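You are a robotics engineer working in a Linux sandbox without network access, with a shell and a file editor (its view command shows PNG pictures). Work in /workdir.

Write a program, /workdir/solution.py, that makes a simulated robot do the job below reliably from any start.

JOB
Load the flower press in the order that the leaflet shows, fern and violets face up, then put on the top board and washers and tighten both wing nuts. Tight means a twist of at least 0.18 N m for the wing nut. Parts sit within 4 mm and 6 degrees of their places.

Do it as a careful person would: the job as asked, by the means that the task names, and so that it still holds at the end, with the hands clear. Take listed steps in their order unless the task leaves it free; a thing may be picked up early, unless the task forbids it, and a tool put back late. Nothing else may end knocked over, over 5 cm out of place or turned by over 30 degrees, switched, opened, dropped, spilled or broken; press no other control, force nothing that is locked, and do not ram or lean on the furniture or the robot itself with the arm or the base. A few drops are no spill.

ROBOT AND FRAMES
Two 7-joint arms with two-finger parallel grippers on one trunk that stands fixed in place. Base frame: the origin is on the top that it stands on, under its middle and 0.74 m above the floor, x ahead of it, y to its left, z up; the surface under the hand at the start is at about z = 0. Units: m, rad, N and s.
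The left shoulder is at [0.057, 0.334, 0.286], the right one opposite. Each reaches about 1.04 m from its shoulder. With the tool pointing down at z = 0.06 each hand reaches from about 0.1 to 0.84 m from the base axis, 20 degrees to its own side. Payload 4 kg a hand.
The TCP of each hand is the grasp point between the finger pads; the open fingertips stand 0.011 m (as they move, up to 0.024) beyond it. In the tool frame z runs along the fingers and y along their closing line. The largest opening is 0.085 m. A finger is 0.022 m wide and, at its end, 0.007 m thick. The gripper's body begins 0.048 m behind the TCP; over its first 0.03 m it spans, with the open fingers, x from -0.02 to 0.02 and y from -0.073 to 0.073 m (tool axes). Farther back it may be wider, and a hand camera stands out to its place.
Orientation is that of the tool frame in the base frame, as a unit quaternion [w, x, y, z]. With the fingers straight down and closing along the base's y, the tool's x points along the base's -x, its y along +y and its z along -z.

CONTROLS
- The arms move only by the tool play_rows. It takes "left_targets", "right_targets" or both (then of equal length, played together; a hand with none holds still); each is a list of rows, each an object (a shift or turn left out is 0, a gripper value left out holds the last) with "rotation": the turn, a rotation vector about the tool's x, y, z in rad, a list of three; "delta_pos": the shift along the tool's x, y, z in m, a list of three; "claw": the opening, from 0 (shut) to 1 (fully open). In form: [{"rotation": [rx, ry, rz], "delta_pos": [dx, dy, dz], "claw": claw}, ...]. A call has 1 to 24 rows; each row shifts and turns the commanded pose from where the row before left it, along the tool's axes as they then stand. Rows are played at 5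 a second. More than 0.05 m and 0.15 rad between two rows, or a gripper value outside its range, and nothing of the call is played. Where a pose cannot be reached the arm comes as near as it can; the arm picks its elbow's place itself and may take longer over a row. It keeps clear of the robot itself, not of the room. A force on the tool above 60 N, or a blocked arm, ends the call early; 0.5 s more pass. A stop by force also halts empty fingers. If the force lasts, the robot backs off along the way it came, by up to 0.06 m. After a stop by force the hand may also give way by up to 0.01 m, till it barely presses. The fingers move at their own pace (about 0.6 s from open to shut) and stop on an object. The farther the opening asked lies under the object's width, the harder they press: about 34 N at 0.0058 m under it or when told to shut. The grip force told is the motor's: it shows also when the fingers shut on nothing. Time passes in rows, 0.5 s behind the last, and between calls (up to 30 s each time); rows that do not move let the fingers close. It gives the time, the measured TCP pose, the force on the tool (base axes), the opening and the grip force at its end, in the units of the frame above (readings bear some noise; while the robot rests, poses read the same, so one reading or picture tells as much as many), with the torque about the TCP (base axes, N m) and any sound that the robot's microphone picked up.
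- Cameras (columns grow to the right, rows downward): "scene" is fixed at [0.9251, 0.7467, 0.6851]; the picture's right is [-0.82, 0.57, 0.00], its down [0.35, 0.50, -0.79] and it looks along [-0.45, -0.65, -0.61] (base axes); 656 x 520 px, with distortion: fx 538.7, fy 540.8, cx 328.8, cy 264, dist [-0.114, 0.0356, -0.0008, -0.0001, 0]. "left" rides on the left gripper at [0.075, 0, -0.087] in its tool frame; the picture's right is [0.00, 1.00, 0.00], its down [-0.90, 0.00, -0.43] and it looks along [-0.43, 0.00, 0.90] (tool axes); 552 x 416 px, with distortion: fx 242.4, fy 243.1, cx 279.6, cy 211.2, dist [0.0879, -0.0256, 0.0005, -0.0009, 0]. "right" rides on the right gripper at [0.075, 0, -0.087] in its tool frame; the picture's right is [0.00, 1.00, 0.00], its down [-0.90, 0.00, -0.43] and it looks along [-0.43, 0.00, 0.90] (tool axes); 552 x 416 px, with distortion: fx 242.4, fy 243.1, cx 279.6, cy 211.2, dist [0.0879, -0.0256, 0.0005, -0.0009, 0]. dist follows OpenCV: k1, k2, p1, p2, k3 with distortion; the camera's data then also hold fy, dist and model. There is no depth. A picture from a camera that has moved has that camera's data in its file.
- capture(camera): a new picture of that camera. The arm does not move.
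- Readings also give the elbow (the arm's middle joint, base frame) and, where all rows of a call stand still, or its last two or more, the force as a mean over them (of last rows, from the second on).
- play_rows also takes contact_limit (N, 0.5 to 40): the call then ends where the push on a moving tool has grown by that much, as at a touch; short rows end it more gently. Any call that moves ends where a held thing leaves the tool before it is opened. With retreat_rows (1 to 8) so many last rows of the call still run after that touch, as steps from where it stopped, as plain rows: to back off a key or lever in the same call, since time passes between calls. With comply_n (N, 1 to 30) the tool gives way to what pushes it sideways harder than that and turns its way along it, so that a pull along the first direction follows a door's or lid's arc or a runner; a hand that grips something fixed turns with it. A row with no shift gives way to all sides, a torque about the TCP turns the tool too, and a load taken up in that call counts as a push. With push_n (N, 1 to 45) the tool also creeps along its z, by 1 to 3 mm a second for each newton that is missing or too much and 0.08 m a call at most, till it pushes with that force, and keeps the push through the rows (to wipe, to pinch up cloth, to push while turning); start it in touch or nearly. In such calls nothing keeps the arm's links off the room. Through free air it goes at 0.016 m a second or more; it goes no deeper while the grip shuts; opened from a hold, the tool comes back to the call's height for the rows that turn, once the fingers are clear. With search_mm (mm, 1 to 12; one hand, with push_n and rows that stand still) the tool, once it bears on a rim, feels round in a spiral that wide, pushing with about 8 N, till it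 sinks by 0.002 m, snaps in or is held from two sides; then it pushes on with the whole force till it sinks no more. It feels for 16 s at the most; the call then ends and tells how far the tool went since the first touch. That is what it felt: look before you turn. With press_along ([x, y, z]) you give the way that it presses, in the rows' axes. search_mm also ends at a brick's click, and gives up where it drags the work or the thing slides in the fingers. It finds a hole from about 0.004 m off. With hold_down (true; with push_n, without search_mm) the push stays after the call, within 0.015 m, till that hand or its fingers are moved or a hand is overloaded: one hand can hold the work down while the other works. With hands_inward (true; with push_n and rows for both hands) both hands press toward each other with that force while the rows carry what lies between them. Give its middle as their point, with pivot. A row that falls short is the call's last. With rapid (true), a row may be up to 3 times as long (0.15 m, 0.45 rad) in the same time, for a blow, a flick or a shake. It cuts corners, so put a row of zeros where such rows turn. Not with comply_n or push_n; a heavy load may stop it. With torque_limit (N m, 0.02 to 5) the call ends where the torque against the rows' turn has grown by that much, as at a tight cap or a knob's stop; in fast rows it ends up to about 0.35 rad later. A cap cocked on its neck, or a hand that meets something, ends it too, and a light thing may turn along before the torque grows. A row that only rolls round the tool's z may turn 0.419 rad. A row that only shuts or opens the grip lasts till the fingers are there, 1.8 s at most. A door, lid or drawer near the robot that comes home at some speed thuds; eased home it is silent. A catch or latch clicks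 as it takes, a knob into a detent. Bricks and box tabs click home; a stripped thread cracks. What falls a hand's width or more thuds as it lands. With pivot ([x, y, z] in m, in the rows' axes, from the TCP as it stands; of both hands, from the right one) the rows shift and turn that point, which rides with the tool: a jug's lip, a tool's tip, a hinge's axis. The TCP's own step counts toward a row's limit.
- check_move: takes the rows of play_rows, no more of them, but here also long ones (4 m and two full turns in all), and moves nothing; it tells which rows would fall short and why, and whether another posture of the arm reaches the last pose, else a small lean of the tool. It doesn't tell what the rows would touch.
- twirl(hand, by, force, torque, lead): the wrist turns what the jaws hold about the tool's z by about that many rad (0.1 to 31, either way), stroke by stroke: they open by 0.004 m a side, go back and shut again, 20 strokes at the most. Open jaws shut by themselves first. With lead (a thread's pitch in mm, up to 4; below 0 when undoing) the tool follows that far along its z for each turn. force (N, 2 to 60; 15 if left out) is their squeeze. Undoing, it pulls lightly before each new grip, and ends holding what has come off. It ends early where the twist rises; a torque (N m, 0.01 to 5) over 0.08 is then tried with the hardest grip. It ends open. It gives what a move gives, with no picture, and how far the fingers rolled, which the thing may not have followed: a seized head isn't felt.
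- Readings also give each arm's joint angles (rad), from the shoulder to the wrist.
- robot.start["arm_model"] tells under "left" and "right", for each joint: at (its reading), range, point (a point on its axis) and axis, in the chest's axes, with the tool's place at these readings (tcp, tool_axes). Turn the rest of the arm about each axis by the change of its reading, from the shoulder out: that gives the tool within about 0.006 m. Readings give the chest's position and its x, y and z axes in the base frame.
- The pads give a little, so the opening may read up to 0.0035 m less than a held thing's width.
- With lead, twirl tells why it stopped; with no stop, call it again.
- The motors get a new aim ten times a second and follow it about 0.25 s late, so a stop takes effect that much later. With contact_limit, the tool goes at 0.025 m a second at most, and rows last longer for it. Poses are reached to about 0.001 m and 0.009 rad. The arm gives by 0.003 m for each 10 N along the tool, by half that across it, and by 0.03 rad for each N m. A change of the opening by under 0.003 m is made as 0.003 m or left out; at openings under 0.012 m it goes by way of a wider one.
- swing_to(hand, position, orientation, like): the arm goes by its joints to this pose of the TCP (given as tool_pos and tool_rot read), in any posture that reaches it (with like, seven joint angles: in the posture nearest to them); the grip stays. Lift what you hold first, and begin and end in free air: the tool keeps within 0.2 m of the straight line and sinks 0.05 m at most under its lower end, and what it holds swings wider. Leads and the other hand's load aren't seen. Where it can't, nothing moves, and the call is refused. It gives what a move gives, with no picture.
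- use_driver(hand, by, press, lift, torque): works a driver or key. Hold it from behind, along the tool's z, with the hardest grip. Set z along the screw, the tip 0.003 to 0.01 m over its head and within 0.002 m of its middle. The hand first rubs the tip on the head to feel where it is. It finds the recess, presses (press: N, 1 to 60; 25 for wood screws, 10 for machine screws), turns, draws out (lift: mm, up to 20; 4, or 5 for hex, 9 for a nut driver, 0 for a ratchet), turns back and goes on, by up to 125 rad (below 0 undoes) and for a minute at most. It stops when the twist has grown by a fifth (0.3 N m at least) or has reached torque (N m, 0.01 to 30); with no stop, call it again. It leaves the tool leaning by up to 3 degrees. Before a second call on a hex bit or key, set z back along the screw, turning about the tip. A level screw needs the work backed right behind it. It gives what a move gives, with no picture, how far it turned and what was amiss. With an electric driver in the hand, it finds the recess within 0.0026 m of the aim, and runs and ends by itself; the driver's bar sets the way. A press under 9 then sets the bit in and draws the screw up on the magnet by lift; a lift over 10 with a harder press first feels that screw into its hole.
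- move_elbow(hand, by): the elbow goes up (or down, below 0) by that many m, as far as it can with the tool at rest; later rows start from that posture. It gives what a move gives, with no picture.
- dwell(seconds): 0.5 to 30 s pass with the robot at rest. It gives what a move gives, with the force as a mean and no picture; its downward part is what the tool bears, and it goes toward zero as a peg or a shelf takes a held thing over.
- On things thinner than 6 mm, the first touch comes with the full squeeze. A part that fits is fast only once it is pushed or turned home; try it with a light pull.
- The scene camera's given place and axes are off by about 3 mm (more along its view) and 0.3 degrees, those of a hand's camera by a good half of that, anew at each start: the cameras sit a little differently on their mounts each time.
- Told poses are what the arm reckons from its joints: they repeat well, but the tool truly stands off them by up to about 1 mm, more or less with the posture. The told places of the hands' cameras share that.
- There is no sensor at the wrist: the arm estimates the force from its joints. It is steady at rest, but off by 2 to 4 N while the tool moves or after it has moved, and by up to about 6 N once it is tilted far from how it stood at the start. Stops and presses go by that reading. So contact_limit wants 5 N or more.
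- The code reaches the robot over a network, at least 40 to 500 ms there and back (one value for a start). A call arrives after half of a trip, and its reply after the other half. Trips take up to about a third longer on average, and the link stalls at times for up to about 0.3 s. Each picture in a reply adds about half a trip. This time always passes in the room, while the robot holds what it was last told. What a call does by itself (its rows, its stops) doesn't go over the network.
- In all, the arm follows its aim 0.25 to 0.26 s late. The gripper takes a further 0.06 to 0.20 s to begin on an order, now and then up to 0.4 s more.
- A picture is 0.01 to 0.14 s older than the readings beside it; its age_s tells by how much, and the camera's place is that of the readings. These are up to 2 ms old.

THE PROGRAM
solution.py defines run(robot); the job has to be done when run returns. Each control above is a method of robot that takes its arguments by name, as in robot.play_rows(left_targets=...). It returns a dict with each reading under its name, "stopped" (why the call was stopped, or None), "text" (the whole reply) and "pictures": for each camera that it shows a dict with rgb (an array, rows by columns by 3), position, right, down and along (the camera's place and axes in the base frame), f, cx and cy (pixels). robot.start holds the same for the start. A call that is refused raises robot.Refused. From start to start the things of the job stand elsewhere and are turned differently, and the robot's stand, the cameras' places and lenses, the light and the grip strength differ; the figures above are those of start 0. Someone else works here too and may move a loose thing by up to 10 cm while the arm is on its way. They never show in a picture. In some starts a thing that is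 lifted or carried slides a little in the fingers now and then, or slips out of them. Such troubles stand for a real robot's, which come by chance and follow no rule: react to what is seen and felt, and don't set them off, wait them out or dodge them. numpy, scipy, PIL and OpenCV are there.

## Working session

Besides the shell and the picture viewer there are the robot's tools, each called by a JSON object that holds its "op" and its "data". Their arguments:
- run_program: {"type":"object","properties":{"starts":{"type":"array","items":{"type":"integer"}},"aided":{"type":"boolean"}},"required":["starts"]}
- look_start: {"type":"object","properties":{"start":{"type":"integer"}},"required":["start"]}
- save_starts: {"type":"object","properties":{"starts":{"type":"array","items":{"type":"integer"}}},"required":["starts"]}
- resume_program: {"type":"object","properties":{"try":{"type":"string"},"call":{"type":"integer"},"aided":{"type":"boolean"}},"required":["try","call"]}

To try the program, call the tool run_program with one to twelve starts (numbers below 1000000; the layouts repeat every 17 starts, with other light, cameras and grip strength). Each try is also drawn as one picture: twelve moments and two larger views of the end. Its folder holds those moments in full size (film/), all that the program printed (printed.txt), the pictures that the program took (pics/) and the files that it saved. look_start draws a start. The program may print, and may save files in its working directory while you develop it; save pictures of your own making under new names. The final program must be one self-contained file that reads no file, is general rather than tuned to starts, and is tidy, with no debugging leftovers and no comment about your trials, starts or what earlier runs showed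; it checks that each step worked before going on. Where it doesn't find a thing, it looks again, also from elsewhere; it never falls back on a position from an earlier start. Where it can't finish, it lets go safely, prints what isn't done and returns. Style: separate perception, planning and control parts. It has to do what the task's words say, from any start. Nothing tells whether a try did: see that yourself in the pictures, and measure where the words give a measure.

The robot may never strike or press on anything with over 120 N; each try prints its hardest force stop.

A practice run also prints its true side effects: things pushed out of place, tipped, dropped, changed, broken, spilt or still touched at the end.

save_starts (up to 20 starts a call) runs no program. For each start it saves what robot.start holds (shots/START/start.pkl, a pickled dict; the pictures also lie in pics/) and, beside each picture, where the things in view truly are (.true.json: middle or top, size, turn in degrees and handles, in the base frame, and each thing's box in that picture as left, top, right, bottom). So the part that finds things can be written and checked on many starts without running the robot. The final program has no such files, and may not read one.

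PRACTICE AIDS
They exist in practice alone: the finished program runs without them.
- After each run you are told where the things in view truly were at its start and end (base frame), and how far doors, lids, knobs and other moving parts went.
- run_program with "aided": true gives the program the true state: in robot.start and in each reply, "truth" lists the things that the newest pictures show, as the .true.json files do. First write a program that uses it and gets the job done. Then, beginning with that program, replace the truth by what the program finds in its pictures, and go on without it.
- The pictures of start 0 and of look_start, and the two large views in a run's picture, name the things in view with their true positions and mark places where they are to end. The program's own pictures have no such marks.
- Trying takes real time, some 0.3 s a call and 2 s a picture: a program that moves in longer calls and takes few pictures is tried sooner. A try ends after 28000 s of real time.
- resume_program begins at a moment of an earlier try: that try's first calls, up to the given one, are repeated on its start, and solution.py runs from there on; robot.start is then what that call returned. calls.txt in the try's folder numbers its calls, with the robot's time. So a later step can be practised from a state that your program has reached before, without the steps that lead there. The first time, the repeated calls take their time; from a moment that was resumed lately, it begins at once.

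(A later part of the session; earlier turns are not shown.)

```bash
cd /workdir; ls; ls runs | tail -15; cat src/41_skills.py
```

```text
__pycache__
dev
pics
runs
shots
solution.py
src
src_bak1
src_bak2
src_bak3
src_bak4
src_bak5
src_bak6
src_bak7
src_bak8
src_bak9
start0
046_start1722
046_start1723
047_start1712
048_start1724
048_start1725
048_start1726
048_start1727
048_start1728
048_start1729
048_start1730
048_start1731
048_start1732
048_start1733
048_start1734
048_start1735


# ======================================================================================
# The job: taking things and putting them on the press
# ======================================================================================

HOVER = 0.005                           # between the studs' tips and what is about to go over them
PUSHING_GAP = 0.012                     # the fingers pass a stud, but not the washer on it
MOST_GIVE = np.radians(7)               # a tight nut, with the press under it, turns less than this when it is tried
PINCH_TURNS = np.radians([9, -9, 18, -18, 4.5, -4.5, 13.5, -13.5, 22.5])
PROBES = [(0, 0), (0, 0), (1.3, 0), (-1.3, 0), (0, 1.1), (0, -1.1), (2.5, 0), (-2.5, 0)]    # mm, in tool axes


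class Hands:
    """The skills: each one looks before it acts and raises Trouble when it does not work out."""

    def __init__(self, arms, layout, scout):
        self.arms, self.layout, self.scout = arms, layout, scout
        self.pushes = []                # (place, direction) of the pushes and drags that have been tried
        self.misses = []                # where the thing lay at each of the latest grasps that failed

    def lift(self, arm, thing, grasp):
        self.misses.append(copy.copy(thing))
        arm.close_on(grasp, thing)
        arm.go(raised(arm.command, 0.02), raised(arm.command, max(0.05, TRAVEL_HEIGHT - arm.command[2])))
        self.misses.clear()

    def eludes_fingers(self, thing):
        return sum(apart(thing, miss) < 0.008 for miss in self.misses) > 1

    def take_layer(self, layer):
        """Takes the layer that is thought to lie there. Returns the arm, or None if the layer is on the stack."""
        layout, examined = self.layout, False
        plain = layer in layout.layers
        for _ in range(6):
            layout.layers[:] = [other for other in layout.layers if other is not layer]
            if not plain and not examined:
                layer, examined = self.scout.examine_layer(layer), True
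                if layout.note_if_seated(layer):
                    return None
            options = [Option(arm, [raised(grasp.pose, 0.085)], [grasp.pose], grasp.cost, grasp.opening)
                       for grasp in layer_grasps(layer, layout) for arm in self.arms]
            if examined and (self.eludes_fingers(layer) or layout.is_propped(layer)
                             or not any(feasible(ranked(options)))):
                self.work_free(layer)
                plain = examined = False
                continue
            arm = begin(ranked(options)).arm
            view = arm.look()
            seen = recognise_box([view], layout.leaflet, layer, LYING + [0, 0, 0.004 * (not examined), 0, 0, 0])
            if examined and not (seen or has_its_colour(view, layer)):
                raise NotThere(f"the {layer.kind} is not where it was")
            layer, plain = seen or layer, seen and seen.score > 0.8
            if not (plain or examined):
                continue
            for grasp in sorted(layer_grasps(layer, layout), key=lambda grasp: grasp.cost):
                if (alike(raised(grasp.pose, 0.085), arm.command, 0.025, 0.12)
                        and arm.planner(grasp.opening).allows(grasp.pose, at_work=True)):
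                    self.lift(arm, layer, grasp)
                    self.check_face(arm)
                    return arm
        raise Trouble(f"the {layer.kind} cannot be taken as it lies")

    def check_face(self, arm):
        """Turns a held fern or violet blotter over onto a rack if it shows its plain face."""
        blotter = arm.held.carried_by(arm.frame)
        if blotter.kind in ("fern blotter", "violet blotter") and not shows_its_print(arm.look(), blotter):
            self.put_aside(self.hand_over(arm))
            raise Trouble(f"the {blotter.kind} lay face down and had to be turned over")

    def first_looks(self, spot):
        looks = [np.array([*(middle_of(spot) + 0.015 * UP), yaw, pitch, 0])
                 for yaw in ALL_YAWS for pitch in (0, 0.35, -0.35, 0.7)]
        return [Option(arm, pair, cost=40 * abs(look[4]) + 2 * rank, gap=0.065)
                for look in looks for arm in self.arms for rank, pair in enumerate(look_pairs(look))]

    def take_brass(self, spot, kind):
        """Takes the washer or nut that is thought to lie there. Returns the arm, or None if it is on a stud."""
        part, options = spot, self.first_looks(spot)
        for looks in range(7):
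            option = begin(ranked(options))
            arm, part = option.arm, self.measure_brass(option.arm, part, option.free[1])
            if part.kind != kind:
                raise NotThere(f"this is no {kind}")
            if self.layout.note_if_seated(part):
                self.scout.brass.remove(part)
                return None
            options, at_hand = [], []
            for grasp in brass_grasps(part, self.layout):
                work, pairs = [grasp.pose, raised(grasp.pose, 0.03)], look_pairs(grasp.pose)
                options += [Option(hand, pair, work, grasp.cost + 2 * rank, 0.065)
                            for hand in self.arms for rank, pair in enumerate(pairs)]
                if alike(pairs[0][1], arm.command, 0.03, 0.2):
                    at_hand.append(Option(arm, [], work, grasp.cost - 15 * (1 + looks), grasp.opening, grasp))
            best = None if self.eludes_fingers(part) else next(feasible(ranked(options + at_hand)), None)
            if best in at_hand:
                self.scout.brass.remove(part)
                if kind == "washer" and abs(part.position[2] - PEG_COLLAR) < 0.004:
                    self.layout.pegs.append(part.position + 0.004 * UP)
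                (self.pinch_washer if best.detail.feel else self.lift)(arm, part, best.detail)
                return arm
            if best is None:
                self.work_free(part)
                options = self.first_looks(part)
        raise Trouble(f"the {kind} cannot be taken as it lies")

    def pinch_washer(self, arm, washer, grasp):
        """Takes a washer off level ground. Its rim gives a hold only here and there, so the hand tries round it."""
        with suppress(BadGrip):
            return self.lift(arm, washer, grasp)
        for turned in PINCH_TURNS:
            arm.set_gap(0.05)
            patch = Patch(arm.look().behind(*self.layout.fitted_spaces()), middle_of(washer))
            washer = refine_brass([patch], washer, np.array([0.006, 0.006, 0, 0, 0, 0]))
            if washer.score < 0.6:
                break
            again = [other for other in washer_grasps(washer, self.layout, [grasp.pose[3] - washer.yaw + turned])
                     if arm.planner(other.opening).can_work(arm.command, arm.joints, [other.pose])]
            if again:
                with suppress(BadGrip):
                    return self.lift(arm, washer, min(again, key=lambda other: other.cost))
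        raise Trouble("the washer does not stay between the fingertips")

    def work_free(self, thing):
        """Lets the fingers get at a thing: it is pushed, slid or toppled, or the press is drawn away from it."""
        def repeats(start, end):
            return sum(np.linalg.norm(start[:3] - place) < 0.012 and unit(end[:3] - start[:3]) @ way > 0.9
                       for place, way in self.pushes)

        layout, moved, planners = self.layout, thing, [arm.planner(0.06, alone=True) for arm in self.arms]
        self.misses.clear()
        if thing.kind == "wing nut":
            ways, act, gap = sweeps(thing, layout, planners), Arm.sweep, SWEEP_GAP
        elif thing.kind in LAYER_SIZE and len(layout.press_bears(thing)):
            ways, act, gap, moved = tugs(thing, layout), Arm.tug, TUG_GAP, layout.press
        elif thing.kind in LAYER_SIZE and thing.tilt > STANDING:
            ways, act, gap = topples(thing, layout), Arm.sweep, DRAG_GAP
        else:
            ways, act, gap = drags(thing, layout, planners), Arm.drag, DRAG_GAP
        option = begin(ranked([Option(arm, [raised(start, 0.06)], [start, end, raised(end, 0.07)],
                                      cost + 150 * repeats(start, end), gap)
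                               for cost, start, end in ways for arm in self.arms]))
        start, end = option.work[:2]
        self.pushes.append((start[:3], unit(end[:3] - start[:3])))
        act(option.arm, start, end)
        moved.position = moved.position + 0.8 * (end - start)[:3]
        if moved is not thing:
            self.scout.locate_press()

    def measure_brass(self, arm, guess, second_pose):
        """Looks at a brass part from here and from a second pose, and notes what it is and how it lies."""
        known = self.scout.brass
        known.remove(guess)
        expected = middle_of(guess)
        views = [arm.look()]
        spots = [spot for spot in self.scout.brass_spots(views[0], min(expected[2], BASE_SIZE[2]))
                 if spot.score > 0.2 and apart(spot, guess) < 0.13 and all(apart(spot, part) > 0.012 for part in known)]
        if spots:
            found = middle_of(min(spots, key=lambda spot: apart(spot, guess)))
            follow = shifted(second_pose, found - expected)
            if np.linalg.norm(found - expected) > 0.012 and arm.planner().allows(follow):
                second_pose = follow
            arm.go(second_pose)
            views = [view.behind(*self.layout.fitted_spaces()) for view in (views[0], arm.look())]
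            part = self.layout.settled(fit_brass(views, found), views[1].eye)
            if part.score > 0.6:
                known.append(part)
                return part
        raise NotThere("no brass part lies where one was expected")

    def hand_over(self, giver):
        """Passes a nut or a layer to the other hand, which takes it the right way up. Returns that arm."""
        taker, kind, options = giver.other, giver.held.kind, []
        meetings, width = (layer_meetings, LAYER_SIZE[kind][1]) if kind in LAYER_SIZE else (nut_meetings, NUT_SPAN)
        for cost, offered, pose in meetings(giver.held, giver.side):
            taking = next(ranked([Option(taker, [backed(pose, 0.07)], [pose], gap=width + 0.014)]), None)
            if taking:
                options.append(Option(giver, [offered, backed(offered, 0.07)], cost=cost, detail=taking))
        option = begin(ranked(options))
        hold = giver.held.carried_by(tool_frame(option.free[0])).seen_from(tool_frame(option.detail.work[0]))
        begin(iter([option.detail]), together=True)
        self.watch_held(giver)
        thing = giver.held.carried_by(giver.frame)
        taker.take_over(pose_for(hold, thing), width)
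        if kind in LAYER_SIZE:
            taker.hold(thing.moved(-LAYER_SIZE[kind][2] * UP, [np.pi, 0, 0]), 0.0)
        else:
            taker.hold(thing, WING_TIP_HEIGHT)
        giver.let_go(0.008)
        giver.go(backed(giver.command, 0.07))
        return taker

    def watch_held(self, arm):
        """Looks at what the hand holds and follows a slide. Returns the view, and how far the thing had slid."""
        view, before = arm.look(), arm.held
        guess = before.carried_by(view.tool)
        if before.kind in LAYER_SIZE:
            thing = fit_box([view], guess, HELD)
            found = thing.score > 0.45
        else:
            washers = [corners_of(self.layout.seat("washer", self.layout.stack_top, end)) for end in (0, 1)]
            thing = follow_brass(view.behind(*washers * (before.kind == "wing nut")), guess)
            found = thing.score > 0.5
        if not (found and arm.grips):
            raise BadGrip(f"the {before.kind} does not sit in the fingers as it should")
        arm.held = thing.seen_from(view.tool)
        return view.behind(corners_of(thing)), np.linalg.norm(corners_of(thing) - corners_of(guess), axis=1).max()

    def pose_over(self, arm, underside, end, turned):
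        return pose_for(arm.held, self.layout.seat(arm.held.kind, underside, end, turned))

    def carry_to_press(self, arm, final_height, end):
        """Measures the press and brings what the hand holds above it. Returns the turn that it will go on with.

        A washer is kept level on the way, as it works out of a pinch by the pads' corners when it is tilted.
        """
        for _ in range(3):
            press, options = self.layout.press, []
            for turned in np.pi / 2 * np.arange(4):
                hover, down = (self.pose_over(arm, height, end, turned) for height in (STUD_TOP + HOVER, final_height))
                if abs(wrap(hover[3] - press.yaw, np.pi)) < np.pi / 4:
                    outward = end is not None and heading(hover[3]) @ (hover[:3] - press.position) < 0
                    pitch = hover[4] * (arm.held.kind == "washer")
                    lookouts = cross_lookouts(press) if end is None else [press_lookout(press, hover[3], pitch)]
                    options += [Option(arm, [lookout, raised(hover, 0.025)], [hover, down],
                                       10 * outward + 6 * (rank > 1), detail=turned)
                                for rank, lookout in enumerate(lookouts)]
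            turned = begin(ranked(options)).detail
            if self.scout.measure_press(self.watch_held(arm)[0]):
                arm.travel(self.pose_over(arm, STUD_TOP + HOVER + 0.025, end, turned))
                return turned
            if self.layout.press is press:
                break
        raise Trouble("the press is not where it was")

    def thread_on(self, arm, final_height, end, turned):
        """Lowers what the hand holds over the studs, aiming anew and feeling round if it misses, and lets go."""
        is_brass = end is not None
        for attempt, probe in enumerate(PROBES):
            arm.go(self.pose_over(arm, STUD_TOP + HOVER, end, turned))
            self.watch_held(arm)
            aside = arm.frame.axes @ [*probe, 0] / 1000
            arm.settle(shifted(self.pose_over(arm, STUD_TOP + HOVER, end, turned), aside))
            goal = shifted(self.pose_over(arm, final_height, end, turned), aside)
            if arm.lower(goal, step=0.003) > 0.002 and is_brass and arm.lower(goal, step=0.003) > 0.005 and attempt > 1:
                arm.feel_round()
            short = arm.pose[2] - goal[2]
            if self.has_gone_on(arm, short):
                arm.let_go()
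                arm.go(raised(arm.command, 0.03), raised(arm.command, TRAVEL_HEIGHT - arm.command[2]))
                return
            if is_brass and short > 0.003:
                arm.note_miss()
            arm.rise(0.016 if short < 0.005 else HOVER)
        raise Trouble(f"the {arm.held.kind} does not go over the studs")

    def has_gone_on(self, arm, short):
        """Whether the held thing is over the studs, now that the hand is this much short of its goal."""
        if arm.held.kind in LAYER_SIZE:
            return short < 0.005
        view, slide = self.watch_held(arm)
        if arm.held.kind == "washer":
            return slide < 0.004 and short < 0.005
        return slide < 0.004 and (short < 0.002 or short < 0.007 and stud_in_bore(view, arm.held.carried_by(view.tool)))

    def release_height(self, arm):
        """As low over the stack as the underside of a held thing gets without the fingertips touching."""
        underside = -LAYER_SIZE[arm.held.kind][2] if arm.held.kind in LAYER_SIZE else 0.0
        overhang = underside - arm.held.to_local(fingertip_points(arm.gap))[:, 2].min()
        return self.layout.stack_top + 0.001 + (0.0 if arm.held.kind == "top board" else max(overhang, 0.0))

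    def place_layer(self, arm):
        turned = self.carry_to_press(arm, self.release_height(arm), None)
        self.thread_on(arm, self.release_height(arm), None, turned)

    def place_brass(self, arm, end):
        is_nut = arm.held.kind == "wing nut"
        final_height = STUD_TOP - FREE_RUN - 0.002 if is_nut else self.release_height(arm)
        turned = self.carry_to_press(arm, final_height, end)
        self.scout.pinpoint_stud(self.watch_held(arm)[0], end, is_nut)
        self.thread_on(arm, final_height, end, turned)

    def seen_on_stud(self, views, kind, end):
        """The washer or the nut on a stud, if these views show it there; else None."""
        layout = self.layout
        if kind == "washer":
            guesses = [layout.seat(kind, layout.stack_top, end)]
        else:
            guesses = [layout.seat(kind, height, end, turned) for turned in ALL_YAWS[:12]
                       for height in (STUD_TOP - FREE_RUN - 0.001, layout.stack_top + WASHER_THICKNESS)]
        patches = [Patch(view, middle_of(guesses[0])) for view in views]
        guess = max(guesses, key=lambda guess: sum(patch.support(guess) for patch in patches))
        part = refine_brass(patches, guess, np.array([0.002, 0.002, 0.002, 0, 0, 0.2 * (kind != "washer")]))
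        wings = part.to_world([[(side * out, 0, up) for out, up in (WING_OUTLINE[2:5] * 0.9)] for side in (1, -1)])
        has_wings = kind == "washer" or patches[0].evidence_at(wings).mean(axis=1).min() > -0.2
        return part if part.score > 0.45 and has_wings and apart(part, guess) < 0.006 else None

    def is_on_stud(self, arm, view, kind, end):
        """Whether this arm's view shows such a part on the stud. A washer that has caught on it is pushed down."""
        part, seat = self.seen_on_stud([view], kind, end), self.layout.seat(kind, self.layout.stack_top, end)
        if part and kind == "washer" and part.position[2] > seat.position[2] + 0.0035:
            tips = seat.position + (0.003 + fingertip_depth(PUSHING_GAP)) * UP
            poses = [np.array([*tips, yaw, 0, 0]) for yaw in ALL_YAWS]
            option = begin(ranked([Option(arm, [raised(pose, 0.04)], [pose], gap=PUSHING_GAP) for pose in poses]))
            arm.straddle(Grasp(option.work[0], PUSHING_GAP, PUSHING_GAP))
            arm.rise(0.04)
        return bool(part)

    def put_aside(self, arm):
        """Sets what the hand holds down on a rack; a nut upright, or so that the next grasp can do that."""
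        with suppress(BadGrip):
            self.watch_held(arm)
        others = [part.position for part in self.scout.brass]
        ways = (nut_set_downs(arm.held, arm.gap, self.layout, others) if arm.held.kind == "wing nut"
                else flat_set_downs(arm.held, self.layout, others))
        option = begin(ranked([Option(arm, [raised(pose, 0.06)], [pose], cost) for cost, pose in ways]))
        self.set_down(arm, option.work[0])

    def set_down(self, arm, pose):
        arm.go(raised(pose, 0.02))
        arm.lower(raised(pose, -0.001), step=0.002)
        thing = arm.held.carried_by(arm.frame)
        (self.layout.layers if thing.kind in LAYER_SIZE else self.scout.brass).append(thing)
        arm.let_go()
        arm.go(raised(arm.command, 0.03), raised(arm.command, 0.07))

    def stop_options(self, holder, end):
        press, stud = self.layout.press, studs_of(self.layout.press)[end]
        poses = stop_poses(self.layout, stud)
        planner = Planner(holder.side, holder.kinematics, Layout(), turning_sweep(holder.other.side, stud), STOP_GAP)
        return [Option(holder, [press_lookout(press, press.yaw + turned), raised(pose, 0.06)], [pose],
                       20 * abs(pose[4]) + 3000 * max(0.0, 0.04 - room), STOP_GAP)
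                for pose, room in zip(poses, planner.clearance(poses, at_work=True)) if room > 0
                for turned in (0, np.pi)]

    def steady_press(self, end):
        """Sets one hand's fingers as a stop for the press, clear of the nut at this end. Returns that arm."""
        layout = self.layout
        for _ in range(3):
            option = begin(ranked([option for arm in self.arms for option in self.stop_options(arm, end)]))
            press, holder = layout.press, option.arm
            if self.scout.measure_press(holder.look()):
                stop = tool_frame(option.work[0]).seen_from(press).carried_by(layout.press)
                pose = tool_pose(stop.position, stop.axes)
                holder.travel(raised(pose, 0.06), work=[pose])
                holder.lift_elbow()
                holder.straddle(Grasp(pose, STOP_GAP, STOP_GAP))
                return holder
        raise Trouble("the press does not stay in its place")

    def measure_nut_on_stud(self, worker, end):
        above = studs_of(self.layout.press)[end] + 0.02 * UP
        options = [Option(worker, pair, cost=6 * rank, gap=0.06) for yaw in ALL_YAWS[::2]
                   for rank, pair in enumerate(look_pairs(np.array([*above, yaw, 0, 0])))]
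        second_pose = begin(ranked(options, together=True), together=True).free[1]
        views = [worker.look()]
        worker.go(second_pose)
        nut = self.seen_on_stud(views + [worker.look()], "wing nut", end)
        if nut is None:
            raise NotThere("the wing nut is not on its stud")
        return nut

    def tighten_nut(self, worker, end):
        """Turns a nut till it feels tight. Returns whether it was down on its washer already and has hardly given."""
        nut, seat = self.measure_nut_on_stud(worker, end), self.layout.stack_top + WASHER_THICKNESS
        seated = bool(nut.position[2] < seat + 0.003)
        options = [Option(worker, [raised(first, 0.04)], stroke, cost, NUT_GAP, first)
                   for cost, first, stroke in nut_strokes(nut, seat, worker.side)]
        option = begin(ranked(options, together=True), together=True)
        worker.straddle(Grasp(option.detail, 2 * HUB_RADIUS, NUT_GAP))
        worker.turn_tight(option.detail[3] - option.work[-1][3] - FEELING_TURN, seated)
        worker.let_go(NUT_GAP - worker.gap)
        worker.command = worker.pose
        worker.get_clear()
        firm = seated and abs(wrap(self.measure_nut_on_stud(worker, end).yaw - nut.yaw, np.pi)) < MOST_GIVE
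        with suppress(Trouble):
            worker.park()
        return firm
```

```bash
cd /workdir; cat src/42_job.py
```

```text
# ======================================================================================
# The job: its steps in order
# ======================================================================================

ATTEMPTS = 14
MOST_ROUNDS = 6


class Job:
    def __init__(self, robot):
        self.layout = Layout(floor=LEAFLET_LENGTH * np.cos(LEAFLET_LEAN) + 0.01)
        readings = dict(robot.start)
        self.arms = [Arm(robot, name, readings, self.layout) for name in SIDES]
        self.arms[0].other, self.arms[1].other = self.arms[::-1]
        self.scout = Scout(robot, self.arms, self.layout)
        self.hands = Hands(self.arms, self.layout, self.scout)
        self.order = None

    def prepare(self, again):
        for arm in self.arms:
            if not again:
                arm.rise(HIGH_TRAVEL - arm.command[2])
        self.order = self.order or self.scout.survey()
        for arm in self.arms:
            if not arm.mount.any():
                self.scout.calibrate(arm)

    def busy_arm(self):
        return min(self.arms, key=lambda arm: arm.parked)

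    def take(self, places, take_at):
        for place in places:
            with suppress(NotThere, NoWay):
                return take_at(place)
        raise Trouble("the next part is nowhere to be seen or out of reach")

    def load_layer(self, again, kind):
        """A layer that has been lost is fetched before another of its kind, as it may lie in that one's way."""
        layout, scout, busy = self.layout, self.scout, self.busy_arm()
        known = sorted((layer for layer in layout.layers if layer.kind == kind),
                       key=lambda layer: np.linalg.norm(layer.position - shoulder(busy.side)))
        others = scout.search_layer(kind, busy.command[:3])
        lost = again and len(known) + layout.stack.count(kind) < LAYER_COUNT[kind]
        if again and scout.note_stacked(scout.view_press() if lost else scout.locate_press(), kind):
            return
        places = itertools.chain(others, known * (busy.attempt > 4)) if lost else itertools.chain(known, others)
        arm = self.take(places, self.hands.take_layer)
        if arm:
            self.hands.place_layer(arm)
            if not scout.note_stacked(arm.look(), kind):
                raise Trouble(f"the {kind} does not lie flat on the stack")

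    def take_upright(self, kind, near):
        """Takes a washer, or a wing nut so that it can be held upright. Returns the arm, or None if it is on a stud."""
        hands = self.hands
        for _ in range(4):
            arm = self.take(self.scout.search_brass(kind, near), lambda spot: hands.take_brass(spot, kind))
            if arm and kind == "wing nut" and by_its_foot(arm.held):
                arm = hands.hand_over(arm)
            if arm is None or kind == "washer" or abs(upright_pitch(arm.held)) < 0.4:
                return arm
            hands.put_aside(arm)
            near = self.scout.brass[-1].position
        raise Trouble("the wing nut does not stand up")

    def put_on_stud(self, again, kind):
        layout, hands, near = self.layout, self.hands, self.busy_arm().command[:3]
        if again:
            view, arm = self.scout.locate_press(), self.busy_arm()
            landed = [(kind, end) for end in layout.free_ends(kind) if hands.is_on_stud(arm, view, kind, end)]
            layout.fitted += landed
            if landed:
                return
            self.scout.note_brass(view)
        arm = self.take_upright(kind, near)
        if arm:
            studs = studs_of(layout.press)
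            end = min(layout.free_ends(kind), key=lambda end: np.linalg.norm(studs[end] - shoulder(arm.side)))
            hands.place_brass(arm, end)
            if not hands.is_on_stud(arm, arm.look(), kind, end):
                raise Trouble(f"the {kind} is not on its stud")
            layout.fitted.append((kind, end))

    def tighten(self, again, end):
        layout, hands = self.layout, self.hands
        if again and not hands.seen_on_stud([self.scout.locate_press()], "wing nut", end):
            layout.fitted[:] = [fitted for fitted in layout.fitted if fitted != ("wing nut", end)]
            self.put_on_both("wing nut")
        return hands.tighten_nut(hands.steady_press(end).other, end)

    def recover(self):
        """Empties the hands and lifts them clear."""
        for arm in sorted(self.arms, key=lambda arm: -arm.command[2]):
            if not arm.held and arm.grips:
                arm.let_go()
            arm.get_clear()
        for arm in self.arms:
            if arm.held:
                self.hands.put_aside(arm)
            if arm.flipped:
                arm.park()

    def persist(self, step, *arguments):
        """Does a step, and after a trouble does it again from empty hands."""
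        for attempt in range(ATTEMPTS):
            for arm in self.arms:
                arm.attempt = attempt
            try:
                self.recover()
                if attempt % 3 == 2 and self.order:
                    self.scout.survey_again()
                return step(attempt > 0, *arguments)
            except (Trouble, ValueError, cv2.error) as trouble:
                print(f"Trouble: {trouble}.")
        raise Trouble(f"a step failed {ATTEMPTS} times")

    def load_layers(self):
        for kind in self.order:
            self.persist(self.load_layer, kind)

    def put_on_both(self, kind):
        while self.layout.free_ends(kind):
            self.persist(self.put_on_stud, kind)

    def tighten_both(self):
        """Goes over the nuts in turn till neither gives any more, as each may slacken while the stack settles."""
        firm = [False, False]
        for end in (0, 1) * MOST_ROUNDS:
            firm[end] = self.persist(self.tighten, end)
            if all(firm):
                return
        raise Trouble("the wing nuts do not stay tight")

    def leave(self):
        with suppress(Trouble):
            self.recover()
        for arm in self.arms:
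            with suppress(Trouble):
                arm.park()

    def do(self):
        stages = [("finding the things", lambda: self.persist(self.prepare)),
                  ("loading the layers and the top board", self.load_layers),
                  ("finding the washers and the wing nuts", self.scout.survey_racks),
                  ("putting on the washers", lambda: self.put_on_both("washer")),
                  ("putting on the wing nuts", lambda: self.put_on_both("wing nut")),
                  ("tightening the wing nuts", self.tighten_both)]
        try:
            while stages:
                stages[0][1]()
                stages.pop(0)
            print("Done: the press is loaded and both wing nuts are tight.")
        except Trouble as trouble:
            print(f"Giving up, as {trouble}. Not done: {', '.join(name for name, _ in stages)}.")
        finally:
            self.leave()


def run(robot):
    Job(robot).do()
```

```bash
cd /workdir; for s in 1731 1727 1733 1730; do echo "=== $s"; grep -nE '!!|measure_nut_on_stud|tighten|seen_on_stud|SOUND' runs/048_start$s/trace.txt | awk '/tighten/{f=1} f' | cut -c1-210 | head -48; done
```

```text
=== 1731
332: 532.5 w 1015 @call 444 tighten 0
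339: 548.2 w 1034 seen_on_stud (V88,V89) wing nut 0 -> <wing nut [446.9 -35.9  56.8] y-140.8 t0.0 r0 s0.55> 
340: 548.2 w 1034 measure_nut_on_stud right 0 -> <wing nut [446.9 -35.9  56.8] y-140.8 t0.0 r0 s0.55> 
388: 689.0 w 1797 tighten False 0 -> False ======
389: 689.0 w 1797 @call 510 tighten 1
396: 710.9 w 1821 seen_on_stud (V91,V92) wing nut 1 -> <wing nut [357.3  75.4  55.5] y-142.4 t0.0 r0 s0.48> 
397: 710.9 w 1821 measure_nut_on_stud left 1 -> <wing nut [357.3  75.4  55.5] y-142.4 t0.0 r0 s0.48> 
437: 816.3 w 2259 tighten False 1 -> False ======
438: 816.3 w 2259 @call 567 tighten 0
446: 841.9 w 2300 seen_on_stud (V94,V95) wing nut 0 -> <wing nut [440.4 -41.   52. ] y-166.5 t0.0 r0 s0.45> 
447: 841.9 w 2300 measure_nut_on_stud right 0 -> <wing nut [440.4 -41.   52. ] y-166.5 t0.0 r0 s0.45> 
475: 870.9 w 2425 seen_on_stud (V96,V97) wing nut 0 -> None 
476: 870.9 w 2425 !! measure_nut_on_stud right 0 NotThere the wing nut is not on its stud
477: 870.9 w 2425 !! tighten False 0 NotThere the wing nut is not on its stud
480: 877.2 w 2435 seen_on_stud (V98) wing nut 0 -> None 
485: 889.6 w 2446 !! measure_brass left <wing nut [388.7 102.1   3.5] y0.0 t0.0 r0 s0.60> [388.7 102.1  92. ][90.  0.  0.] NotThere no brass part lies where one was expected
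488: 896.9 w 2454 !! measure_brass left <washer [313.6 380.1  11.2] y0.0 t0.0 r0 s0.99> [313.6 422.   76.7][90.  40.1  0. ] NotThere no brass part lies where one was expected
489: 896.9 w 2455 !! begin  NoWay no arm can get there
501: 923.6 w 2517 !! measure_brass left <wing nut [513.6 -24.1  50.2] y-2.4 t87.9 r75 s0.73> [512.8 -15.6 130.6][105.   0.   0.] NotThere no brass part lies where one was expected
509: 933.2 w 2535 !! measure_brass left <wing nut [512.6  -9.7   3.5] y0.0 t0.0 r0 s0.54> [512.6  -9.7  92. ][150.   0.   0.] NotThere no brass part lies where one was expected
516: 942.7 w 2545 !! measure_brass left <wing nut [478.6 -53.    3.5] y0.0 t0.0 r0 s0.55> [478.6 -53.   92. ][105.   0.   0.] NotThere no brass part lies where one was expected
519: 946.9 w 2549 !! measure_brass left <washer [394.8 292.3  11.2] y0.0 t0.0 r0 s0.93> [417.  292.3  88.1][180.  -20.1   0. ] NotThere no brass part lies where one was expected
520: 946.9 w 2550 !! begin  NoWay no arm can get there
525: 966.4 w 2569 !! begin  NoWay no arm can get there
526: 966.4 w 2570 !! begin  NoWay no arm can get there
527: 966.4 w 2571 !! begin  NoWay no arm can get there
528: 966.4 w 2571 !! begin  NoWay no arm can get there
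529: 966.4 w 2572 !! begin  NoWay no arm can get there
537:1001.7 w 2602 !! put_on_stud False wing nut Trouble the next part is nowhere to be seen or out of reach
545:1018.8 w 2619 seen_on_stud (V124) wing nut 0 -> <wing nut [474.1 -14.6  56.2] y173.5 t0.0 r0 s0.45> 
555:1047.8 w 2646 seen_on_stud (V127,V128) wing nut 0 -> None 
556:1047.8 w 2646 !! measure_nut_on_stud right 0 NotThere the wing nut is not on its stud
557:1047.8 w 2646 !! tighten True 0 NotThere the wing nut is not on its stud
560:1066.9 w 2663 seen_on_stud (V130) wing nut 0 -> <wing nut [472.8 -13.4  49.8] y175.7 t0.0 r0 s0.68> 
567:1094.5 w 2688 seen_on_stud (V132,V133) wing nut 0 -> <wing nut [473.3 -13.6  50.1] y174.0 t0.0 r0 s0.53> 
568:1094.5 w 2688 measure_nut_on_stud right 0 -> <wing nut [473.3 -13.6  50.1] y174.0 t0.0 r0 s0.53> 
602:1138.7 w 2892 seen_on_stud (V134,V135) wing nut 0 -> <wing nut [473.1 -13.7  54.9] y-63.5 t0.0 r0 s0.49> 
603:1138.7 w 2892 measure_nut_on_stud right 0 -> <wing nut [473.1 -13.7  54.9] y-63.5 t0.0 r0 s0.49> 
605:1145.2 w 2926 tighten True 0 -> False ======
606:1145.2 w 2926 @call 808 tighten 1
613:1168.0 w 2947 seen_on_stud (V137,V138) wing nut 1 -> None 
614:1168.0 w 2947 !! measure_nut_on_stud left 1 NotThere the wing nut is not on its stud
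615:1168.0 w 2947 !! tighten False 1 NotThere the wing nut is not on its stud
618:1175.6 w 2954 seen_on_stud (V139) wing nut 1 -> <wing nut [367.4  83.1  50.1] y-157.5 t0.0 r0 s0.61> 
625:1189.7 w 2967 seen_on_stud (V141,V142) wing nut 1 -> None 
626:1189.7 w 2967 !! measure_nut_on_stud left 1 NotThere the wing nut is not on its stud
627:1189.7 w 2967 !! tighten True 1 NotThere the wing nut is not on its stud
630:1209.3 w 2985 seen_on_stud (V144) wing nut 1 -> <wing nut [366.9  83.6  50.8] y-156.3 t0.0 r0 s0.52> 
=== 1727
354: 604.3 w  960 @call 469 tighten 0
361: 630.1 w 1013 seen_on_stud (V93,V94) wing nut 0 -> <wing nut [394.4 -27.9  56.3] y137.2 t0.0 r0 s0.62> 
362: 630.1 w 1013 measure_nut_on_stud right 0 -> <wing nut [394.4 -27.9  56.3] y137.2 t0.0 r0 s0.62> 
402: 737.9 w 1712 tighten False 0 -> False ======
403: 737.9 w 1712 @call 533 tighten 1
411: 767.2 w 1746 seen_on_stud (V96,V97) wing nut 1 -> <wing nut [499.6  70.8  55.7] y132.5 t0.0 r0 s0.69> 
412: 767.2 w 1746 measure_nut_on_stud right 1 -> <wing nut [499.6  70.8  55.7] y132.5 t0.0 r0 s0.69> 
413: 767.2 w 1747 !! begin  NoWay no arm can get there
414: 767.2 w 1747 !! tighten False 1 NoWay no arm can get there
417: 777.9 w 1758 seen_on_stud (V98) wing nut 1 -> <wing nut [496.7  68.6  56.1] y131.7 t0.0 r0 s0.73> 
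425: 797.1 w 1778 seen_on_stud (V100,V101) wing nut 1 -> <wing nut [498.9  71.4  51. ] y133.9 t0.0 r0 s0.62> 
426: 797.1 w 1778 measure_nut_on_stud right 1 -> <wing nut [498.9  71.4  51. ] y133.9 t0.0 r0 s0.62> 
1213:1566.8 w 5390 seen_on_stud (V102,V103) wing nut 1 -> None 
1214:1566.8 w 5390 !! measure_nut_on_stud right 1 NotThere the wing nut is not on its stud
1215:1566.8 w 5390 !! tighten True 1 NotThere the wing nut is not on its stud
1218:1585.2 w 5409 seen_on_stud (V105) wing nut 1 -> <wing nut [501.4  60.9  56.5] y118.6 t0.0 r0 s0.71> 
1227:1616.1 w 5434 seen_on_stud (V107,V108) wing nut 1 -> <wing nut [501.1  60.6  50.1] y118.7 t0.0 r0 s0.65> 
1228:1616.1 w 5434 measure_nut_on_stud left 1 -> <wing nut [501.1  60.6  50.1] y118.7 t0.0 r0 s0.65> 
1251:1647.8 w 5549 seen_on_stud (V109,V110) wing nut 1 -> <wing nut [503.   57.4  49.1] y93.9 t0.0 r0 s0.66> 
1252:1647.8 w 5549 measure_nut_on_stud left 1 -> <wing nut [503.   57.4  49.1] y93.9 t0.0 r0 s0.66> 
1253:1651.9 w 5571 tighten True 1 -> False ======
1254:1651.9 w 5571 @call 1412 tighten 0
1261:1677.6 w 5596 seen_on_stud (V112,V113) wing nut 0 -> <wing nut [386.  -21.7  50.9] y136.0 t0.0 r0 s0.58> 
1262:1677.6 w 5596 measure_nut_on_stud right 0 -> <wing nut [386.  -21.7  50.9] y136.0 t0.0 r0 s0.58> 
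1292:1720.3 w 5719 seen_on_stud (V114,V115) wing nut 0 -> <wing nut [384.5 -19.   48.8] y91.6 t0.0 r0 s0.52> 
1293:1720.3 w 5719 measure_nut_on_stud right 0 -> <wing nut [384.5 -19.   48.8] y91.6 t0.0 r0 s0.52> 
1294:1725.3 w 5743 tighten False 0 -> False ======
1295:1725.3 w 5743 @call 1473 tighten 1
1302:1746.8 w 5763 seen_on_stud (V117,V118) wing nut 1 -> <wing nut [507.1  57.9  49.9] y91.8 t0.0 r0 s0.66> 
1303:1746.8 w 5763 measure_nut_on_stud right 1 -> <wing nut [507.1  57.9  49.9] y91.8 t0.0 r0 s0.66> 
1320:1768.2 w 5830 seen_on_stud (V119,V120) wing nut 1 -> <wing nut [508.4  55.5  51.2] y86.2 t0.0 r0 s0.58> 
1321:1768.2 w 5830 measure_nut_on_stud right 1 -> <wing nut [508.4  55.5  51.2] y86.2 t0.0 r0 s0.58> 
1322:1773.7 w 5855 tighten False 1 -> True ======
1323:1773.7 w 5855 @call 1513 tighten 0
1330:1795.0 w 5874 seen_on_stud (V122,V123) wing nut 0 -> <wing nut [383.8 -17.   50. ] y90.5 t0.0 r0 s0.54> 
1331:1795.0 w 5874 measure_nut_on_stud right 0 -> <wing nut [383.8 -17.   50. ] y90.5 t0.0 r0 s0.54> 
1347:1815.5 w 5935 seen_on_stud (V124,V125) wing nut 0 -> <wing nut [383.8 -15.7  49.9] y87.9 t0.0 r0 s0.56> 
1348:1815.5 w 5935 measure_nut_on_stud right 0 -> <wing nut [383.8 -15.7  49.9] y87.9 t0.0 r0 s0.56> 
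1349:1820.5 w 5954 tighten False 0 -> True ======
=== 1733
292: 432.2 w  655 @call 398 tighten 0
299: 457.4 w  682 seen_on_stud (V80,V81) wing nut 0 -> <wing nut [494.1 -41.7  52.8] y-143.8 t0.0 r0 s0.65> 
300: 457.4 w  682 measure_nut_on_stud right 0 -> <wing nut [494.1 -41.7  52.8] y-143.8 t0.0 r0 s0.65> 
1084:1127.7 w 5857 seen_on_stud (V82,V83) wing nut 0 -> None 
1085:1127.7 w 5857 !! measure_nut_on_stud right 0 NotThere the wing nut is not on its stud
1086:1127.7 w 5857 !! tighten False 0 NotThere the wing nut is not on its stud
1089:1133.5 w 5867 seen_on_stud (V84) wing nut 0 -> <wing nut [483.2 -48.6  56.3] y-138.6 t0.0 r0 s0.72> 
1096:1159.8 w 5889 seen_on_stud (V86,V87) wing nut 0 -> <wing nut [482.2 -48.   49.8] y-138.4 t0.0 r0 s0.67> 
1097:1159.8 w 5889 measure_nut_on_stud right 0 -> <wing nut [482.2 -48.   49.8] y-138.4 t0.0 r0 s0.67> 
1125:1188.8 w 5987 seen_on_stud (V88,V89) wing nut 0 -> <wing nut [483.4 -48.8  50.1] y177.5 t0.0 r0 s0.65> 
1126:1188.8 w 5987 measure_nut_on_stud right 0 -> <wing nut [483.4 -48.8  50.1] y177.5 t0.0 r0 s0.65> 
1127:1193.4 w 6011 tighten True 0 -> False ======
1128:1193.4 w 6011 @call 1247 tighten 1
1135:1218.0 w 6030 seen_on_stud (V91,V92) wing nut 1 -> <wing nut [399.9  69.5  57.7] y-146.8 t0.0 r0 s0.70> 
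1136:1218.0 w 6030 measure_nut_on_stud left 1 -> <wing nut [399.9  69.5  57.7] y-146.8 t0.0 r0 s0.70> 
1171:1319.4 w 6390 tighten False 1 -> False ======
1172:1319.4 w 6390 @call 1303 tighten 0
1180:1343.4 w 6412 seen_on_stud (V94,V95) wing nut 0 -> <wing nut [480.1 -49.2  49.5] y175.6 t0.0 r0 s0.69> 
1181:1343.4 w 6412 measure_nut_on_stud right 0 -> <wing nut [480.1 -49.2  49.5] y175.6 t0.0 r0 s0.69> 
1199:1367.4 w 6486 seen_on_stud (V96,V97) wing nut 0 -> <wing nut [480.8 -49.4  49.9] y170.7 t0.0 r0 s0.66> 
1200:1367.4 w 6486 measure_nut_on_stud right 0 -> <wing nut [480.8 -49.4  49.9] y170.7 t0.0 r0 s0.66> 
1201:1372.0 w 6517 tighten False 0 -> True ======
1202:1372.0 w 6517 @call 1349 tighten 1
1209:1396.1 w 6542 seen_on_stud (V99,V100) wing nut 1 -> <wing nut [406.6  75.3  48.8] y-172.4 t0.0 r0 s0.69> 
1210:1396.1 w 6542 measure_nut_on_stud left 1 -> <wing nut [406.6  75.3  48.8] y-172.4 t0.0 r0 s0.69> 
1229:1419.2 w 6626 seen_on_stud (V101,V102) wing nut 1 -> <wing nut [407.5  75.5  52.2] y176.5 t0.0 r0 s0.69> 
1230:1419.2 w 6626 measure_nut_on_stud left 1 -> <wing nut [407.5  75.5  52.2] y176.5 t0.0 r0 s0.69> 
1231:1422.9 w 6641 tighten False 1 -> False ======
1232:1422.9 w 6641 @call 1393 tighten 0
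1240:1448.3 w 6665 seen_on_stud (V104,V105) wing nut 0 -> <wing nut [478.2 -48.8  46.7] y170.1 t0.0 r0 s0.68> 
1241:1448.3 w 6665 measure_nut_on_stud right 0 -> <wing nut [478.2 -48.8  46.7] y170.1 t0.0 r0 s0.68> 
1258:1468.7 w 6716 seen_on_stud (V106,V107) wing nut 0 -> <wing nut [477.5 -50.   50.5] y166.0 t0.0 r0 s0.65> 
1259:1468.7 w 6716 measure_nut_on_stud right 0 -> <wing nut [477.5 -50.   50.5] y166.0 t0.0 r0 s0.65> 
1260:1472.7 w 6719 tighten False 0 -> True ======
1261:1472.7 w 6719 @call 1434 tighten 1
1268:1496.8 w 6740 seen_on_stud (V109,V110) wing nut 1 -> <wing nut [409.7  78.2  51.5] y174.4 t0.0 r0 s0.68> 
1269:1496.8 w 6740 measure_nut_on_stud left 1 -> <wing nut [409.7  78.2  51.5] y174.4 t0.0 r0 s0.68> 
1286:1517.2 w 6792 seen_on_stud (V111,V112) wing nut 1 -> <wing nut [413.   79.9  49.3] y170.8 t0.0 r0 s0.68> 
1287:1517.2 w 6792 measure_nut_on_stud left 1 -> <wing nut [413.   79.9  49.3] y170.8 t0.0 r0 s0.68> 
1288:1521.6 w 6795 tighten False 1 -> True ======
=== 1730
322: 531.3 w  851 @call 424 tighten 0
329: 554.9 w  878 seen_on_stud (V88,V89) wing nut 0 -> <wing nut [392.6 -30.1  55.6] y134.9 t0.0 r0 s0.68> 
330: 554.9 w  878 measure_nut_on_stud right 0 -> <wing nut [392.6 -30.1  55.6] y134.9 t0.0 r0 s0.68> 
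364: 659.6 w 1715 tighten False 0 -> False ======
365: 659.6 w 1715 @call 477 tighten 1
373: 684.2 w 1746 seen_on_stud (V91,V92) wing nut 1 -> <wing nut [494.4  70.4  54.1] y134.9 t0.0 r0 s0.69> 
374: 684.2 w 1746 measure_nut_on_stud right 1 -> <wing nut [494.4  70.4  54.1] y134.9 t0.0 r0 s0.69> 
409: 809.2 w 2143 tighten False 1 -> False ======
410: 809.2 w 2143 @call 530 tighten 0
417: 826.5 w 2163 seen_on_stud (V94,V95) wing nut 0 -> <wing nut [384.7 -24.3  51.7] y146.2 t0.0 r0 s0.68> 
418: 826.5 w 2163 measure_nut_on_stud right 0 -> <wing nut [384.7 -24.3  51.7] y146.2 t0.0 r0 s0.68> 
461: 877.4 w 2358 seen_on_stud (V96,V97) wing nut 0 -> <wing nut [384.2 -22.9  51.2] y96.4 t0.0 r0 s0.65> 
462: 877.4 w 2358 measure_nut_on_stud right 0 -> <wing nut [384.2 -22.9  51.2] y96.4 t0.0 r0 s0.65> 
463: 881.7 w 2385 tighten False 0 -> False ======
464: 881.7 w 2385 @call 593 tighten 1
471: 901.3 w 2406 seen_on_stud (V99,V100) wing nut 1 -> <wing nut [497.   66.3  50. ] y98.4 t0.0 r0 s0.65> 
472: 901.3 w 2406 measure_nut_on_stud right 1 -> <wing nut [497.   66.3  50. ] y98.4 t0.0 r0 s0.65> 
489: 925.0 w 2492 seen_on_stud (V101,V102) wing nut 1 -> <wing nut [497.4  66.1  50.8] y93.5 t0.0 r0 s0.66> 
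490: 925.0 w 2492 measure_nut_on_stud right 1 -> <wing nut [497.4  66.1  50.8] y93.5 t0.0 r0 s0.66> 
491: 930.6 w 2522 tighten False 1 -> True ======
492: 930.6 w 2522 @call 633 tighten 0
499: 949.3 w 2542 seen_on_stud (V104,V105) wing nut 0 -> <wing nut [381.3 -19.6  51.2] y93.5 t0.0 r0 s0.64> 
500: 949.3 w 2542 measure_nut_on_stud right 0 -> <wing nut [381.3 -19.6  51.2] y93.5 t0.0 r0 s0.64> 
518: 972.2 w 2628 seen_on_stud (V106,V107) wing nut 0 -> None 
519: 972.2 w 2628 !! measure_nut_on_stud right 0 NotThere the wing nut is not on its stud
520: 972.2 w 2628 !! tighten False 0 NotThere the wing nut is not on its stud
523: 979.6 w 2639 seen_on_stud (V108) wing nut 0 -> <wing nut [380.7 -16.7  50.2] y81.9 t0.0 r0 s0.78> 
530: 999.1 w 2656 seen_on_stud (V110,V111) wing nut 0 -> <wing nut [381.6 -18.5  51.8] y87.8 t0.0 r0 s0.68> 
531: 999.1 w 2656 measure_nut_on_stud left 0 -> <wing nut [381.6 -18.5  51.8] y87.8 t0.0 r0 s0.68> 
549:1022.0 w 2742 seen_on_stud (V112,V113) wing nut 0 -> <wing nut [381.1 -16.8  50. ] y83.5 t0.0 r0 s0.67> 
550:1022.0 w 2742 measure_nut_on_stud left 0 -> <wing nut [381.1 -16.8  50. ] y83.5 t0.0 r0 s0.67> 
551:1027.7 w 2776 tighten True 0 -> True ======
```

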